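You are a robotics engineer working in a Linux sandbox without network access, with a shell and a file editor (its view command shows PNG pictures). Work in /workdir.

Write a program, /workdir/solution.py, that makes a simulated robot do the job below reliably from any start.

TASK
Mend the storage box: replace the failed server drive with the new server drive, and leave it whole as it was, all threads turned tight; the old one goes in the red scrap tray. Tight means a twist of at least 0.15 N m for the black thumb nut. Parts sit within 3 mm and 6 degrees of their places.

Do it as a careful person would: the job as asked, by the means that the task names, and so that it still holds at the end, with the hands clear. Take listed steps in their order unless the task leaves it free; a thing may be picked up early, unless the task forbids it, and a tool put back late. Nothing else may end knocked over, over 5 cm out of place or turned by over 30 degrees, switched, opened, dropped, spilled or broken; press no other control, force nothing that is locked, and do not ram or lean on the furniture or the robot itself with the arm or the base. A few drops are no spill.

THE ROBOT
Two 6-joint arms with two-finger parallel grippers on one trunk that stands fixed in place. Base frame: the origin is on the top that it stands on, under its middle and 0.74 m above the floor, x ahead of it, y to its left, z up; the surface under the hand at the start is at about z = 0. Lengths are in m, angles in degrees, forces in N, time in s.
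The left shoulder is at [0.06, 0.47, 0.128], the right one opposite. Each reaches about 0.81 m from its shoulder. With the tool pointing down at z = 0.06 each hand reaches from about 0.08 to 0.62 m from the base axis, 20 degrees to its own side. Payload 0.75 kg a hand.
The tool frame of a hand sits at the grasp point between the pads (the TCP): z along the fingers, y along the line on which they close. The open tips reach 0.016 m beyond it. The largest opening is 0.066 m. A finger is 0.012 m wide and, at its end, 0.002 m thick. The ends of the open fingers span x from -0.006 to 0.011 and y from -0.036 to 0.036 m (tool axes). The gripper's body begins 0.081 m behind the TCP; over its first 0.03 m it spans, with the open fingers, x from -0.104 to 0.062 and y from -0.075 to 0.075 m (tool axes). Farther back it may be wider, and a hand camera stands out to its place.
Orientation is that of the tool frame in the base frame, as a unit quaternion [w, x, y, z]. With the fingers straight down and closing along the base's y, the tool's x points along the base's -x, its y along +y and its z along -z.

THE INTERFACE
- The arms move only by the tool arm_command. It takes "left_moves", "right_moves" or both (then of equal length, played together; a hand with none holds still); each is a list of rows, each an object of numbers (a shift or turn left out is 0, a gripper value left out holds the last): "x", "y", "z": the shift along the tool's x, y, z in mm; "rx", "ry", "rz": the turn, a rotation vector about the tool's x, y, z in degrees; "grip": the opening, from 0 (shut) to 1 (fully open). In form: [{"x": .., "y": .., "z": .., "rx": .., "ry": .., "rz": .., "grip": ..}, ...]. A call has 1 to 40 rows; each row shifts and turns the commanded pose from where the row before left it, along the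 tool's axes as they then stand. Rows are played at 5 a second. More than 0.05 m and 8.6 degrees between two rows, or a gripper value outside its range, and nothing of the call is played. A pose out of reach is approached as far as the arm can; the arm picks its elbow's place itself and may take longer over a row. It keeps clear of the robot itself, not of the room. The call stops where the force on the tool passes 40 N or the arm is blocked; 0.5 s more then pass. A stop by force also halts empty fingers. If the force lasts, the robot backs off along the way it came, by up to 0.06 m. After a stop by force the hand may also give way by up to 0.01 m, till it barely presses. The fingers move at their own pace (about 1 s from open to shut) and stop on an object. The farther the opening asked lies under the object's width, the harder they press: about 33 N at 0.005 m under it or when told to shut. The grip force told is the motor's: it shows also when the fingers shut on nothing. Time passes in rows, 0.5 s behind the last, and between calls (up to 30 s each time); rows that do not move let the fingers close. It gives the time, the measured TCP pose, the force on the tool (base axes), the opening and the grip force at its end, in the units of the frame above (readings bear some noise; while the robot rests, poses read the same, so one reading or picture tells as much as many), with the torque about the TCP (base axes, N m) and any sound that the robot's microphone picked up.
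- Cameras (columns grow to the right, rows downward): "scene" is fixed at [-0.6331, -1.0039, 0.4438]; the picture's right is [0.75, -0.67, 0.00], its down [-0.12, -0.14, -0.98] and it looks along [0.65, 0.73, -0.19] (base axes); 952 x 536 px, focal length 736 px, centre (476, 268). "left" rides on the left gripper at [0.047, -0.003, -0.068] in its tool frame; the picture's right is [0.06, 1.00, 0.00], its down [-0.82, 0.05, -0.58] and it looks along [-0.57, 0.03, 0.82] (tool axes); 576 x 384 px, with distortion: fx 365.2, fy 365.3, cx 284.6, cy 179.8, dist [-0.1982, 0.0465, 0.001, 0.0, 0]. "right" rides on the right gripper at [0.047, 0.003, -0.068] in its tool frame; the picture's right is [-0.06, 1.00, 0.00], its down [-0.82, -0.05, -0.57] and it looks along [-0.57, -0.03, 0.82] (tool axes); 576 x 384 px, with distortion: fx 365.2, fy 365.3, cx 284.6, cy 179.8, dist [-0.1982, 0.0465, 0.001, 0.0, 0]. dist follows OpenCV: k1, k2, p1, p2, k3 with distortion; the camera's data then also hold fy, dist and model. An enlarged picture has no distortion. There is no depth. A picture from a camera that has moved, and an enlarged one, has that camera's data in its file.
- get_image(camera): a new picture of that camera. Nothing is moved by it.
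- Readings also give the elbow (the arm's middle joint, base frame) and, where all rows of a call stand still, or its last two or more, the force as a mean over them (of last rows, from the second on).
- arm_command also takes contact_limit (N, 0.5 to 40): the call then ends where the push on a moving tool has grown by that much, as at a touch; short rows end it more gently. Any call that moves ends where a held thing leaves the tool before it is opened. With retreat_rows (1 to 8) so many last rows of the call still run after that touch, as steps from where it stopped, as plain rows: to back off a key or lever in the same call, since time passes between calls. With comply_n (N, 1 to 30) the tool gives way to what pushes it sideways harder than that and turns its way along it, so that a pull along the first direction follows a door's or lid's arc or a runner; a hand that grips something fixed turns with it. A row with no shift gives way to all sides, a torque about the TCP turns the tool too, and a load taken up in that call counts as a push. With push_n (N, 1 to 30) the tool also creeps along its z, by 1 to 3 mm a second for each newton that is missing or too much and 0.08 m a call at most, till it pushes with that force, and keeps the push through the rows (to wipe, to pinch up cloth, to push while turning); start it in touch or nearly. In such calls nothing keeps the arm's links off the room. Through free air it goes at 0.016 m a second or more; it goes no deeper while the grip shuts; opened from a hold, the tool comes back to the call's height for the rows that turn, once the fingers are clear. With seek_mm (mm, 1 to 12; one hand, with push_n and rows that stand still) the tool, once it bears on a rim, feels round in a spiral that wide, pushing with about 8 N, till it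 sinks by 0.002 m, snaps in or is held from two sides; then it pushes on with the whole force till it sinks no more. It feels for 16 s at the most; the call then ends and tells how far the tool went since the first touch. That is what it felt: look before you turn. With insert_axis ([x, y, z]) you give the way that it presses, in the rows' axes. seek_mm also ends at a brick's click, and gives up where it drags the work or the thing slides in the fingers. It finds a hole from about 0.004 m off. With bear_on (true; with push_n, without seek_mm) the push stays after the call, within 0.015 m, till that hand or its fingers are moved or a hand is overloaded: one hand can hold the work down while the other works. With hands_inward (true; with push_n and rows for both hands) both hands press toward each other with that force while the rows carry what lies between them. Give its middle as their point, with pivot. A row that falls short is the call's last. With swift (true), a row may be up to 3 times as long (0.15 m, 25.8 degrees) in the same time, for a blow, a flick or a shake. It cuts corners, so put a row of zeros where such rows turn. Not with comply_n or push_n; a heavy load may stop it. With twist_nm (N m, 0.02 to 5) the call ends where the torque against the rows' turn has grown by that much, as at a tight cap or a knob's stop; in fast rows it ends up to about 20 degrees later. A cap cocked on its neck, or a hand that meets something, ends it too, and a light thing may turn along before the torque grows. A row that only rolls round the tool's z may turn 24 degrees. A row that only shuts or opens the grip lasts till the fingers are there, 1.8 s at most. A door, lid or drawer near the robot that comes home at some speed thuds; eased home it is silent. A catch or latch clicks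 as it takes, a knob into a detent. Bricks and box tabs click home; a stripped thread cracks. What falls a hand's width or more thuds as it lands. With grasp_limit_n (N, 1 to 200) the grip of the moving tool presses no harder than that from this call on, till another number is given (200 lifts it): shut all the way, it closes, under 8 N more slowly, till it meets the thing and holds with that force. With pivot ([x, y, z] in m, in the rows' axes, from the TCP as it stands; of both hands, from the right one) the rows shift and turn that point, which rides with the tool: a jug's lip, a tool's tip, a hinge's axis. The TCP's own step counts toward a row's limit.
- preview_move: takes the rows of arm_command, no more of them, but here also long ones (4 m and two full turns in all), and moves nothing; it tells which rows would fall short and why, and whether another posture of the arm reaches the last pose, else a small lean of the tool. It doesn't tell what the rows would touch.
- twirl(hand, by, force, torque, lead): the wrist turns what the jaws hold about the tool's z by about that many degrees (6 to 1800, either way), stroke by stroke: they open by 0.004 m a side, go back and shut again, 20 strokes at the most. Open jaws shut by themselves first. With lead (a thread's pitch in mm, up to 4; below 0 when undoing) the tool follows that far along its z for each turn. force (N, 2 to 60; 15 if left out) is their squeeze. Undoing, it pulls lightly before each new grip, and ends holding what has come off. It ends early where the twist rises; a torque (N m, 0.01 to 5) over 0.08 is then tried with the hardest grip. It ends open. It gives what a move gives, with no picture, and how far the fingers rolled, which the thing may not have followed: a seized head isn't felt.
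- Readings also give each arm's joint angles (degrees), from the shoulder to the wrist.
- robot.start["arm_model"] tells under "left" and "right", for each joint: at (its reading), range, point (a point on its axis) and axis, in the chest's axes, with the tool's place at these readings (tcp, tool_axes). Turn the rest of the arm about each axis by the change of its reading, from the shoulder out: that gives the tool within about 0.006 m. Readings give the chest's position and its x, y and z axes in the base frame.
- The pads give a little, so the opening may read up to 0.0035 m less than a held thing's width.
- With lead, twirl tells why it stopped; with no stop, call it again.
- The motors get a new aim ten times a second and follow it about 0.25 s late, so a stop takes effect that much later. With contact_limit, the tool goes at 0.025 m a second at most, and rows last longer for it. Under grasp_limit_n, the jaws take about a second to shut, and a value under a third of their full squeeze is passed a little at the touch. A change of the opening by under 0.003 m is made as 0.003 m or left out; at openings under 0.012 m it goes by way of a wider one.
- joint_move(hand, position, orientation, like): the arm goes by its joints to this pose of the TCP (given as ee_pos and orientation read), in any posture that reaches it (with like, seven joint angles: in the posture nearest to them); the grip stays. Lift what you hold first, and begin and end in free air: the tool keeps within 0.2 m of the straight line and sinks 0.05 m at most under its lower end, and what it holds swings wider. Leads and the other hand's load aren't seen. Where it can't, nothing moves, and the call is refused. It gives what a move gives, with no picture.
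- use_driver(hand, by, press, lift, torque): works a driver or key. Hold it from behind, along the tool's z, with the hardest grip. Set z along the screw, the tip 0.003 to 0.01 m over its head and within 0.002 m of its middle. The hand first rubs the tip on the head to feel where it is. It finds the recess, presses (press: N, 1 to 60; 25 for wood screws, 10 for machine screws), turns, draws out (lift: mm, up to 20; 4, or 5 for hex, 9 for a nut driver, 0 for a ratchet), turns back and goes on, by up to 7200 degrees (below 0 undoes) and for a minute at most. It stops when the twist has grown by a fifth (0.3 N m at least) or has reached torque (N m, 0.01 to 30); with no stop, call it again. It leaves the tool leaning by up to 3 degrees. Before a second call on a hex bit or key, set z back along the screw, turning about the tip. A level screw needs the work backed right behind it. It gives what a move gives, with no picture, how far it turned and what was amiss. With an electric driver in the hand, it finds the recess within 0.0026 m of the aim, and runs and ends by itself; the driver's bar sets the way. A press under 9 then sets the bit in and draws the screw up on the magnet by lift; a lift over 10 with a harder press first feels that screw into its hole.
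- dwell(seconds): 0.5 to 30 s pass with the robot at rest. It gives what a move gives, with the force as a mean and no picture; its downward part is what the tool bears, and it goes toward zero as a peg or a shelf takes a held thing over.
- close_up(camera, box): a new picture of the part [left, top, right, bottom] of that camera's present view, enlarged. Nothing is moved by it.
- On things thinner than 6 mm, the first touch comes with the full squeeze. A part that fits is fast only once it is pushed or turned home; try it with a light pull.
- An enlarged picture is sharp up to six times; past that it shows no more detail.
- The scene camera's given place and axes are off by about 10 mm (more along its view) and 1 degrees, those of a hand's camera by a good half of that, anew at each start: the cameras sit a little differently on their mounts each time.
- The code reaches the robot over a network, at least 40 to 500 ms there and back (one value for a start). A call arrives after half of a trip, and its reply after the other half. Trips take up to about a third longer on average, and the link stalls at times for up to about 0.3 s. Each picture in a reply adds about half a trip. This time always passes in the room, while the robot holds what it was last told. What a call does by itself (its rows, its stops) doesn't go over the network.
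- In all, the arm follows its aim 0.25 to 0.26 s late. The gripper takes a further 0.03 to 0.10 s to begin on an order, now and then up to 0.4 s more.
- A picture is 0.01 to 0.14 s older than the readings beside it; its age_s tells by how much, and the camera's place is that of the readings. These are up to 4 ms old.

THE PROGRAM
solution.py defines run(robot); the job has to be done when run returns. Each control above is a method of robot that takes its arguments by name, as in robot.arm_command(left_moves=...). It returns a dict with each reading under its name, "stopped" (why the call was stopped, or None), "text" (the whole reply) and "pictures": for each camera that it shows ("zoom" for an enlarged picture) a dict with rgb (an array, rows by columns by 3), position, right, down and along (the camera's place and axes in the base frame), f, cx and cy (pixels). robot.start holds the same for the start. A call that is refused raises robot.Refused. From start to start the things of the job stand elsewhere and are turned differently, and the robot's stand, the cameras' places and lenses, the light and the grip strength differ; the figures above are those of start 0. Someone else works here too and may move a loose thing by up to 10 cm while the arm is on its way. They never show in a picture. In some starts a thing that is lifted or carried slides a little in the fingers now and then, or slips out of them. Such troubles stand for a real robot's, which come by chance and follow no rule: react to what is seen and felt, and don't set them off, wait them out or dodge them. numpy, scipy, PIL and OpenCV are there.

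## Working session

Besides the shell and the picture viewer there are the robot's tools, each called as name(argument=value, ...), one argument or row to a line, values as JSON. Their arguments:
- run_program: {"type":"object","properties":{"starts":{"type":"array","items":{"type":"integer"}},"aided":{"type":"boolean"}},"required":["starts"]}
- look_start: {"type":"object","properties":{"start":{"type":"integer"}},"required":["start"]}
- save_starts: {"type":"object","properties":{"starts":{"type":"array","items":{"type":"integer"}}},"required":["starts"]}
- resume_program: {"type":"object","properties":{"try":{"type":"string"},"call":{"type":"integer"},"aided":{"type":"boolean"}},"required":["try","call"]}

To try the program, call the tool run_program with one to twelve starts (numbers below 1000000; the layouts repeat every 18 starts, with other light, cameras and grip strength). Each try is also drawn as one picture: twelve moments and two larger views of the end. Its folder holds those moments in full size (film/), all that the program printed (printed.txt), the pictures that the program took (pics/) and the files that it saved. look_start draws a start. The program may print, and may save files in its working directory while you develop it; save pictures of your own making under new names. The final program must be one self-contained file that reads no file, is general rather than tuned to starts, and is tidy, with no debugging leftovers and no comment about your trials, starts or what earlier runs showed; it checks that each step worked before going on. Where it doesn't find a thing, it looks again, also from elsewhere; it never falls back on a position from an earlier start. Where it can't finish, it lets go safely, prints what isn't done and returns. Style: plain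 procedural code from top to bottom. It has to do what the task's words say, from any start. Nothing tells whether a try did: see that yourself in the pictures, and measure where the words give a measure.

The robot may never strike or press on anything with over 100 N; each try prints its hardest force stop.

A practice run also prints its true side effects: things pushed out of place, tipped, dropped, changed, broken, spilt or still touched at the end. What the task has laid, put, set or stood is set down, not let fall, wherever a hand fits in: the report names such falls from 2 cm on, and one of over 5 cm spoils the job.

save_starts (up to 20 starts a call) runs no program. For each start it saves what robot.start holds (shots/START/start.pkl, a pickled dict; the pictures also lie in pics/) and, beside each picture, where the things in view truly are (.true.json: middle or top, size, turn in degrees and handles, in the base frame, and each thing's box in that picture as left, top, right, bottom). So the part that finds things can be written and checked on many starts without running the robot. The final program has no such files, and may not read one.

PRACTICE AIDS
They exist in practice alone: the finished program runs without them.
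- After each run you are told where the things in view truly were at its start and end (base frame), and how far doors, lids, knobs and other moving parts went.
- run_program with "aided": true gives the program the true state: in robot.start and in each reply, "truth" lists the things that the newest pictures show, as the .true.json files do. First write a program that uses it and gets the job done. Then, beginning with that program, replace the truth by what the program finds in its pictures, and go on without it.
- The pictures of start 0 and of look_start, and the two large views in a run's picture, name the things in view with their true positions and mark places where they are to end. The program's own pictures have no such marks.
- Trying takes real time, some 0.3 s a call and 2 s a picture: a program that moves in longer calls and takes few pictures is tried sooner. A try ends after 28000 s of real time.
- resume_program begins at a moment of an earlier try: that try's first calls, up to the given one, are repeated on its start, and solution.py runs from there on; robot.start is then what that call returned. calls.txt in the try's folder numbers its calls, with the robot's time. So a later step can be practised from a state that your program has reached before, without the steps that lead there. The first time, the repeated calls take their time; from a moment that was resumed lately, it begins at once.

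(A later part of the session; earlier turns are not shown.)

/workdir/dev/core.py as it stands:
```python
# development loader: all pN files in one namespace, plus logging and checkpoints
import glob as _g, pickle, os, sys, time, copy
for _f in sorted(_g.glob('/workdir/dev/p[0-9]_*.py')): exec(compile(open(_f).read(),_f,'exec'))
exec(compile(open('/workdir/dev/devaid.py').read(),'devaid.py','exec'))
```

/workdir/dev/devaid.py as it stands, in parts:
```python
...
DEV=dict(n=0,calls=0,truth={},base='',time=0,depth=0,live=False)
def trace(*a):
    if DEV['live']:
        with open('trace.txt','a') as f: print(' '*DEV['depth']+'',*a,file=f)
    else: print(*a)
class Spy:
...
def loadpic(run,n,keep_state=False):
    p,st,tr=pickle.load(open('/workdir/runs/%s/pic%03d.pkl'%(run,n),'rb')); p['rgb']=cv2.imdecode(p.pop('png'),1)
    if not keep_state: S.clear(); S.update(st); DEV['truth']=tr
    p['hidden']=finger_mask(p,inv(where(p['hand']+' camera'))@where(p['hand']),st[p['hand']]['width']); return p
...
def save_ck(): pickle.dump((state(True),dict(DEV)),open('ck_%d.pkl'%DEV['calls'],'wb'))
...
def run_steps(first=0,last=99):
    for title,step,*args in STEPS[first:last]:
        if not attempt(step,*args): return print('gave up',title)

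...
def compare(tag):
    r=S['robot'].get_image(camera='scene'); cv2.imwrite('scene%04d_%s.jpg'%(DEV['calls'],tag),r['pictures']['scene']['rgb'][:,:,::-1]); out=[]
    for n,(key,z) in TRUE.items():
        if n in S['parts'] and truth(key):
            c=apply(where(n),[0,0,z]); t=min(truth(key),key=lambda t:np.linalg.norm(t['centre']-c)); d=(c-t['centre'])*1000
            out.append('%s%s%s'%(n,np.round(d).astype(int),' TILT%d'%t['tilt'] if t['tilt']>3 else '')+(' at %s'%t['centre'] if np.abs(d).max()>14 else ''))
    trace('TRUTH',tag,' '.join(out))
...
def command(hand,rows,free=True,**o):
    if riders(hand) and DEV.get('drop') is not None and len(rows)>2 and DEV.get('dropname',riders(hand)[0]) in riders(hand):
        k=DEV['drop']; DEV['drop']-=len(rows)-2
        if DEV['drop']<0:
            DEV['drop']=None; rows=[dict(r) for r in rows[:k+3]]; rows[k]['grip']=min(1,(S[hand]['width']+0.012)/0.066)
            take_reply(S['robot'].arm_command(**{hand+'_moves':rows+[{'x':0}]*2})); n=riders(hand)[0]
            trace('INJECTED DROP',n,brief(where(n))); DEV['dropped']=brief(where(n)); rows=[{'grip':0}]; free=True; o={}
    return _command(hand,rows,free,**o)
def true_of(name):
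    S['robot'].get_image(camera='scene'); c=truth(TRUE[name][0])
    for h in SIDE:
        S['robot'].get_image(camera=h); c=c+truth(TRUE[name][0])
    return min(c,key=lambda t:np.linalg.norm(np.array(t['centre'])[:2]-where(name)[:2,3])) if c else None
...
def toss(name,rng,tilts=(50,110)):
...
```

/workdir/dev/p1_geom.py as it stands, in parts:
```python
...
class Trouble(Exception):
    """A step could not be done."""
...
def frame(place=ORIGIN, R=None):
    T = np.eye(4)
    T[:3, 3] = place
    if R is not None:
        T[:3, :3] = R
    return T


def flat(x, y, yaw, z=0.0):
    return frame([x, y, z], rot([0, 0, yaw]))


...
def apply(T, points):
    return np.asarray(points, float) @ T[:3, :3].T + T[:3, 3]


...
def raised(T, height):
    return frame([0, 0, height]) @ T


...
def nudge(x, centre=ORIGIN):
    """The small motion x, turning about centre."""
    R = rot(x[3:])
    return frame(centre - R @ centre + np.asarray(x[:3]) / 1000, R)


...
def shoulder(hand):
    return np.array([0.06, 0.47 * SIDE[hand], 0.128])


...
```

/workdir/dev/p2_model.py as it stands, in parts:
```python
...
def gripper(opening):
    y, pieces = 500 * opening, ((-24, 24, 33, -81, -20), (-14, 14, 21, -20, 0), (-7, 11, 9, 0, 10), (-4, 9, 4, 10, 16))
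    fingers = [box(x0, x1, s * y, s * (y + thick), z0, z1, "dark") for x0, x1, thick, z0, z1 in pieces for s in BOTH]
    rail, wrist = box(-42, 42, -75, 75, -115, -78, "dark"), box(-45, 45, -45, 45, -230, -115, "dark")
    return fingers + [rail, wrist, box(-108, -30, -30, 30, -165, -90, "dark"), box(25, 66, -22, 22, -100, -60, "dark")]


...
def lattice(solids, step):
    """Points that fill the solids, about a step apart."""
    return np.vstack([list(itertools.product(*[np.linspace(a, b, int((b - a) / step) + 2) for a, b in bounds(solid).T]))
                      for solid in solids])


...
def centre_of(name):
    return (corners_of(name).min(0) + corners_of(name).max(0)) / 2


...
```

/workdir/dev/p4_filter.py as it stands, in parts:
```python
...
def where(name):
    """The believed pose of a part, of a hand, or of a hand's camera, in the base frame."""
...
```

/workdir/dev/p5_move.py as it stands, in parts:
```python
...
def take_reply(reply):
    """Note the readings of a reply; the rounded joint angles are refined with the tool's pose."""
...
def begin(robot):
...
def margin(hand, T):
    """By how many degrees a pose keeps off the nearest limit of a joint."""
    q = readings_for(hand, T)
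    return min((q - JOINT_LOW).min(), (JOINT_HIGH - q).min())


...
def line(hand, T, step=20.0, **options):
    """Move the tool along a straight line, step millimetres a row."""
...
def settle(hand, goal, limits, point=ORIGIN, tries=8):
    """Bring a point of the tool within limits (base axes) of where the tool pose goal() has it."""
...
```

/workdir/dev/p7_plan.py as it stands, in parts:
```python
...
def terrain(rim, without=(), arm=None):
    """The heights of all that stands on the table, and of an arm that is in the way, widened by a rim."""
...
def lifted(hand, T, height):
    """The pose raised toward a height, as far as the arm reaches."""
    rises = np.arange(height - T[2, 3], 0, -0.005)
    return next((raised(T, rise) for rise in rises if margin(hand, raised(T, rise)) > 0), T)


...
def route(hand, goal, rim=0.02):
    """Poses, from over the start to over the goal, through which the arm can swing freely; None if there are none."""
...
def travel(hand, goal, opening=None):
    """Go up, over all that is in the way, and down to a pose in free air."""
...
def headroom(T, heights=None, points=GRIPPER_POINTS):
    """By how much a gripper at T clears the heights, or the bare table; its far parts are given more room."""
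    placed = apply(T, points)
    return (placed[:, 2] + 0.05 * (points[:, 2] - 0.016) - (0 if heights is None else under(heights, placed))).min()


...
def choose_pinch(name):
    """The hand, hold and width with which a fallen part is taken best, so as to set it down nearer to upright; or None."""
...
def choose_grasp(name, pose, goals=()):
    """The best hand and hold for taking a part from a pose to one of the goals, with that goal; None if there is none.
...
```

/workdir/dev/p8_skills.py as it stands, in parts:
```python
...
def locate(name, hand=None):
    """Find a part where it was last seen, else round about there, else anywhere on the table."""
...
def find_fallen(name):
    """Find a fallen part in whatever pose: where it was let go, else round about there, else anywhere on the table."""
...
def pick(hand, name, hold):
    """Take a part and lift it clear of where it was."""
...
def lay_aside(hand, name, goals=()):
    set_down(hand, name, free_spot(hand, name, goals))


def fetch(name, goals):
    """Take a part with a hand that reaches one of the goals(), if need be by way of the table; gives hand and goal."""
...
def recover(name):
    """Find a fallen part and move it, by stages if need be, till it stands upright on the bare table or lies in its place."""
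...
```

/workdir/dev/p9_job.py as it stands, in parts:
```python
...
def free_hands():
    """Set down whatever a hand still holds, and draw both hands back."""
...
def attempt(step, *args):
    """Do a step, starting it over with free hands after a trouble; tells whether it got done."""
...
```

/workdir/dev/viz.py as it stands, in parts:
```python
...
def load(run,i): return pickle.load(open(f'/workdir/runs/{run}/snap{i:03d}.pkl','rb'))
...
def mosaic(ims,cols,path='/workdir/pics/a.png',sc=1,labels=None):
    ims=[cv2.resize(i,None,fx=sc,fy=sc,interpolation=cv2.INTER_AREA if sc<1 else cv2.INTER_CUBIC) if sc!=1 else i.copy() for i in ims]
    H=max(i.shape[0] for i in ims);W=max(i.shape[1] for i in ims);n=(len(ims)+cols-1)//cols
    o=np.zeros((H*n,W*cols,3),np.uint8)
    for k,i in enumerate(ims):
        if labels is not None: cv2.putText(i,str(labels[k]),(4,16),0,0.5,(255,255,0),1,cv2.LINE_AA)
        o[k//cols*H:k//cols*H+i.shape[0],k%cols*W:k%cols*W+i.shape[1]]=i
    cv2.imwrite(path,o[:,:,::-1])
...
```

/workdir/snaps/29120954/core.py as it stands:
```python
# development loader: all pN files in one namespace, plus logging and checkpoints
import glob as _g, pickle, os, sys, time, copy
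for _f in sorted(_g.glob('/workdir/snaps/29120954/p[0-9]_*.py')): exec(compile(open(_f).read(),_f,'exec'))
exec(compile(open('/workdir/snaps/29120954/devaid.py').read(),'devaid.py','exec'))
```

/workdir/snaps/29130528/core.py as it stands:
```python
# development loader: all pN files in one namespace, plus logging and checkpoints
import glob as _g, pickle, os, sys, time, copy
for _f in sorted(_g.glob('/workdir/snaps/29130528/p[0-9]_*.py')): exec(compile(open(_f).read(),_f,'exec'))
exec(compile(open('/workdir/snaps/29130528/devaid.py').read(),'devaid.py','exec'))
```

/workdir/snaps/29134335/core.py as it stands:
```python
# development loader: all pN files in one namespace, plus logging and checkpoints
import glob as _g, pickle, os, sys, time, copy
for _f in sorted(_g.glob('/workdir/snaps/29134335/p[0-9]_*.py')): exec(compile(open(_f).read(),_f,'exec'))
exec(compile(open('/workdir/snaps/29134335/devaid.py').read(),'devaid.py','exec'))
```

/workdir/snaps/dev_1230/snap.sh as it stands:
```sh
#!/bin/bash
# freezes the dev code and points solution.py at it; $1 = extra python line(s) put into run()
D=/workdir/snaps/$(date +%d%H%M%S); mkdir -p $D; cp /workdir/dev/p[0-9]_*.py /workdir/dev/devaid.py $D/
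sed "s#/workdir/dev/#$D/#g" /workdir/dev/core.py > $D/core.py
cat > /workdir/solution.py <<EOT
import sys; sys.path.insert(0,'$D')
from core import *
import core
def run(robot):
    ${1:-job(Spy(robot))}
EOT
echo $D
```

```bash
cd /workdir/dev; cat >> devaid.py <<'E'

def drop_at(name,place):
    hand,_=fetch(name,tuple); hold=inv(where(name))@where(hand); best=None
    shut=lattice(gripper(0.036),0.01)
    for z in np.arange(0.03,0.2,0.01):
        for yaw,lean in itertools.product(range(0,360,30),(0,15,-15)):
            T=flat(*place[:2],yaw,z)@frame(ORIGIN,rot([0,lean,0]))@hold
            if margin(hand,T)>5 and margin(hand,raised(T,0.05))>3 and headroom(T,terrain(0.004,[name]),shut)>0.002 and route(hand,T): best=T; break
        if best is not None: break
    if best is None: raise Trouble('no drop pose')
    travel(hand,best); settle(hand,lambda:best,[1,1,2,2,2,3]); take_reply(S['robot'].arm_command(**{hand+'_moves':[{'grip':0.036/0.066}]+[{'x':0}]*3}))
    try: command(hand,[{'x':0}]); put(name,flat(*place[:2],0),FIXED); S['fallen'][name]=0.022
    except Trouble: pass
    line(hand,lifted(hand,where(hand),where(hand)[2,3]+0.05),free=False)
def flip_over(name):
    global stance
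    keep=stance; F=nudge([0,0,0,180,0,0],centre_of(name))
    def flipped(n,hold):
        w,pose=keep(n,inv(F)@hold); return w,pose@inv(F)
    stance=flipped
    try:
        for k in range(3):
            free_hands(); find_fallen(name)
            if where(name)[2,2]<-0.9: break
            hand,hold,S['fallen'][name]=choose_pinch(name); pick(hand,name,hold); lay_aside(hand,name)
    finally: stance=keep
def exp_tight(robot,kinds,name='left nut'):
    begin(Spy(robot)); run_steps(0,3); rng=np.random.default_rng(int(1e4*abs(robot.start['left_ee_pos'][0])))
    for kind in kinds:
        print(kind,end=': '); trace('==== TOSS',kind)
        try:
            h=choose_grasp(name,where(name))[0]
            if kind=='corner':
                locate('tray'); drop_at(name,min((apply(where('tray'),[0.05*a,0.065*b,0]) for a in BOTH for b in BOTH),key=lambda p:abs(np.linalg.norm(p-shoulder(h))-0.38)))
            elif kind=='wall':
                drop_at(name,min((apply(where('chassis'),p) for s in BOTH for p in ([0.07*s,0.068,0],[0.07*s,-0.068,0],[0.126*s,0,0])),key=lambda p:abs(np.linalg.norm(p-shoulder(h))-0.38)))
            else:
                toss(name,rng,(70,100))
                if kind=='flip': flip_over(name); print('|',end=' ')
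        except (Trouble,robot.Refused) as e: print('toss failed',e); attempt(free_hands)
        for k in range(2):
            try: free_hands(); name in S['fallen'] and (recover(name),S['fallen'].pop(name)); t=true_of(name); print('done',t and t['tilt']); break
            except (Trouble,robot.Refused) as e: print('TROUBLE #%d p%d'%(DEV['calls'],DEV['n']),e,end='; '); trace('TROUBLE',e); compare('trouble'); save_ck()
        else: return print()
E
./snap.sh "exp_tight(robot,['flip','corner','wall'])"
```

```text
/workdir/snaps/29134944
```

run_program(
  starts=[57,91,94,97],
  aided=true,
)

```text
start 57: the program ran to its end; ended at 1695 s after 720 calls; force stops 0; side effects: none; picture: runs/056_start57/film.png
truly, at the start (base frame, m): storage box chassis middle [0.113, 0.199, 0.079], turned -82.0 degrees; storage box hood middle [0.113, 0.199, 0.125], turned -82.0 degrees; new server drive middle [0.258, -0.045, 0.054], turned -90.0 degrees; black thumb nut middle [0.1, 0.288, 0.158], turned -82.0 degrees; black thumb nut middle [0.125, 0.11, 0.158], turned -82.0 degrees; scrap tray top [0.33, 0.337, 0.004], turned -89.0 degrees; red scrap tray middle [0.33, 0.337, 0.018], turned -89.0 degrees; leaflet middle [0.461, -0.166, 0.133], turned -75.0 degrees
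truly, at the end (base frame, m): storage box chassis middle [0.113, 0.199, 0.079], turned -82.0 degrees; storage box hood middle [0.112, 0.199, 0.125], turned -82.0 degrees; new server drive middle [0.258, -0.045, 0.054], turned -90.0 degrees; black thumb nut middle [0.125, 0.11, 0.158], turned -82.0 degrees; red scrap tray middle [0.327, 0.333, 0.018], turned -89.0 degrees
flip: [p63 ok t90/90 e5] [p76 ok t0/180 e7] [p89 ok t90/90 e7] | [p102 ok t0/174 e7] done 174
corner: [p116 ok t0/180 e8] [p125 ok t0/180 e8] [p138 ok t0/180 e7] done 180
wall: [p151 no t0/0 e9] [p159 no t152/0 e79] [p199 no t0/0 e8] [p207 no t106/0 e721] TROUBLE #577 p229 the fallen left nut can't be found; [p271 no t146/0 e878] [p279 no t90/0 e853] [p287 no t0/0 e8] [p303 no t180/0 e749] TROUBLE #719 p309 the fallen left nut can't be found;

start 91: the program ran to its end; ended at 1709 s after 689 calls; force stops 0; side effects: none; picture: runs/056_start91/film.png
truly, at the start (base frame, m): storage box chassis middle [0.199, -0.046, 0.079], turned -81.0 degrees; storage box hood middle [0.199, -0.046, 0.125], turned -81.0 degrees; new server drive middle [0.158, -0.245, 0.054], turned -90.0 degrees; black thumb nut middle [0.185, 0.043, 0.158], turned -81.0 degrees; black thumb nut middle [0.212, -0.135, 0.158], turned -81.0 degrees; leaflet middle [0.51, -0.297, 0.133], turned -104.0 degrees; red scrap tray middle [0.193, 0.245, 0.018], turned -90.0 degrees
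truly, at the end (base frame, m): storage box chassis middle [0.199, -0.046, 0.079], turned -81.0 degrees; storage box hood middle [0.198, -0.046, 0.125], turned -81.0 degrees; new server drive middle [0.158, -0.245, 0.054], turned -90.0 degrees; black thumb nut middle [0.413, 0.175, 0.008], turned -148.0 degrees; black thumb nut middle [0.213, -0.135, 0.158], turned -81.0 degrees; scrap tray top [0.167, 0.241, 0.004], turned -94.0 degrees; red scrap tray middle [0.167, 0.241, 0.018], turned -94.0 degrees; leaflet middle [0.51, -0.297, 0.133], turned -104.0 degrees
flip: [p55 ok t0/180 e4] [p63 ok t0/180 e5] [p76 ok t90/90 e6] [p89 ok t0/180 e5] | [p102 ok t90/90 e7] [p115 ok t0/0 e7] done 0
corner: [p129 ok t0/0 e6] [p138 ok t0/0 e5] [p147 no t90/0 e27] [p155 ok t0/0 e4] [p164 ok t0/0 e4] [p181 ok t0/0 e3] [p190 ok t0/0 e4] TROUBLE #536 p197 the fallen left nut can't be set upright; [p199 ok t0/0 e4] [p208 ok t0/0 e3] [p217 no t61/0 e5] [p225 ok t0/0 e5] [p234 ok t0/0 e4] [p243 ok t0/0 e3] [p252 ok t0/0 e5] TROUBLE #688 p263 the fallen left nut can't be set upright;

start 94: the program ran to its end; ended at 1065 s after 464 calls; force stops 0; side effects: none; picture: runs/056_start94/film.png
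truly, at the start (base frame, m): storage box chassis middle [0.222, -0.031, 0.079], turned -152.0 degrees; storage box hood middle [0.222, -0.031, 0.125], turned -152.0 degrees; new server drive middle [0.158, -0.245, 0.054], turned -90.0 degrees; black thumb nut middle [0.301, 0.01, 0.158], turned -152.0 degrees; black thumb nut middle [0.142, -0.073, 0.158], turned -152.0 degrees; scrap tray top [0.193, 0.245, 0.004], turned -90.0 degrees; red scrap tray middle [0.193, 0.245, 0.018], turned -90.0 degrees; leaflet middle [0.562, -0.26, 0.133], turned -77.0 degrees
truly, at the end (base frame, m): storage box chassis middle [0.222, -0.031, 0.079], turned -152.0 degrees; storage box hood middle [0.221, -0.03, 0.125], turned -152.0 degrees; new server drive middle [0.158, -0.245, 0.054], turned -90.0 degrees; black thumb nut middle [0.243, 0.081, 0.008], turned -87.0 degrees; black thumb nut middle [0.142, -0.073, 0.158], turned -152.0 degrees; scrap tray top [0.181, 0.25, 0.004], turned -90.0 degrees; red scrap tray middle [0.181, 0.25, 0.018], turned -90.0 degrees; leaflet middle [0.562, -0.26, 0.133], turned -77.0 degrees
flip: [p55 ok t90/90 e8] [p68 ok t1/180 e7] [p81 ok t90/90 e8] | [p94 ok t0/180 e7] done 180
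corner: [p108 ok t91/90 e7] [p117 ok t0/180 e7] [p126 ok t0/180 e8] [p139 ok t0/180 e8] done 180
wall: [p152 ok t0/0 e7] done 0

start 97: the program ran to its end; ended at 1139 s after 452 calls; force stops 0; side effects: none; picture: runs/056_start97/film.png
truly, at the start (base frame, m): storage box chassis middle [0.182, 0.002, 0.079], turned -46.0 degrees; storage box hood middle [0.182, 0.002, 0.125], turned -46.0 degrees; new server drive middle [0.258, -0.145, 0.054], turned -90.0 degrees; black thumb nut middle [0.119, 0.067, 0.158], turned -46.0 degrees; black thumb nut middle [0.244, -0.062, 0.158], turned -46.0 degrees; scrap tray top [0.334, 0.23, 0.004], turned -98.0 degrees; red scrap tray middle [0.334, 0.23, 0.018], turned -98.0 degrees; leaflet middle [0.519, -0.181, 0.133], turned -71.0 degrees
truly, at the end (base frame, m): storage box chassis middle [0.182, 0.002, 0.079], turned -46.0 degrees; storage box hood middle [0.181, 0.002, 0.125], turned -46.0 degrees; new server drive middle [0.258, -0.145, 0.054], turned -90.0 degrees; black thumb nut middle [0.263, 0.19, 0.012], turned 108.0 degrees; scrap tray top [0.334, 0.23, 0.004], turned -97.0 degrees; red scrap tray middle [0.334, 0.23, 0.018], turned -97.0 degrees
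flip: toss failed the left nut isn't where it was
done 0
corner: [p60 no t0/0 e3] [p68 no t0/0 e2] TROUBLE #322 p122 the fallen left nut can't be found; [p164 no t0/0 e4] [p188 no t90/0 e917] TROUBLE #451 p194 the fallen left nut can't be found;
```

```bash
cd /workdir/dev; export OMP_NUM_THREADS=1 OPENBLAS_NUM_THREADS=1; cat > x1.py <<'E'
from core import *
from viz import mosaic
ims=[];L=[]
for run,n,lab in (('056_start57',76,'down'),('056_start91',55,'down'),('056_start94',94,'down'),('056_start91',115,'up'),('056_start94',152,'up'),('056_start57',151,'up wall'),('056_start97',60,'up corner')):
    name,eyes,poses,st,t=pickle.load(open('/workdir/runs/%s/case%03d.pkl'%(run,n),'rb'))
    for k,_ in eyes:
        im=loadpic(run,k)['rgb']; im=(255*(im/255.)**0.55).astype(np.uint8); h=im.shape[0]; im=im[h//5:-h//5,h//5:-h//5]; ims.append(cv2.resize(im,(180,180),interpolation=cv2.INTER_AREA)); L.append(lab)
print(h)
mosaic(ims,8,sc=1,labels=L)
E
python3 x1.py
```

```text
384
```

```bash
cd /workdir; ls; ls dev; wc -l dev/p[1-9]_*.py
```

```text
dev
pics
runs
safe_01.py
shots
snaps
solution.py
start0
__pycache__
build.py
core.py
ctl.py
devaid.py
ed.py
fit.py
hoodfits.pkl
kin.py
layouts.py
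maps
p1_geom.py
p2_model.py
p3_see.py
p4_filter.py
p5_move.py
p6_find.py
p6_lost.py
p7_plan.py
p8_skills.py
p9_job.py
plot.py
r_bridge.py
rb.py
refine.py
sh.py
snap.sh
sp.py
stub.py
t_all.py
t_case.py
t_cls.py
t_col.py
t_crop.py
t_dims.py
t_ease.py
t_ends.py
t_err.py
t_ev.py
t_evi.py
t_find.py
t_finger.py
t_first.py
t_fit.py
t_grip.py
t_hb.py
t_hood.py
t_k.py
t_leaf.py
t_lost.py
t_low.py
t_map.py
t_pinch.py
t_plan.py
t_press.py
t_r14.py
t_reach.py
t_route.py
t_score.py
t_slides.py
t_spot.py
t_sum.py
t_surv.py
viz.py
x1.py
   133 dev/p1_geom.py
   146 dev/p2_model.py
   217 dev/p3_see.py
   159 dev/p4_filter.py
   188 dev/p5_move.py
   154 dev/p6_find.py
   167 dev/p6_lost.py
   350 dev/p7_plan.py
   647 dev/p8_skills.py
    94 dev/p9_job.py
  2255 total
```

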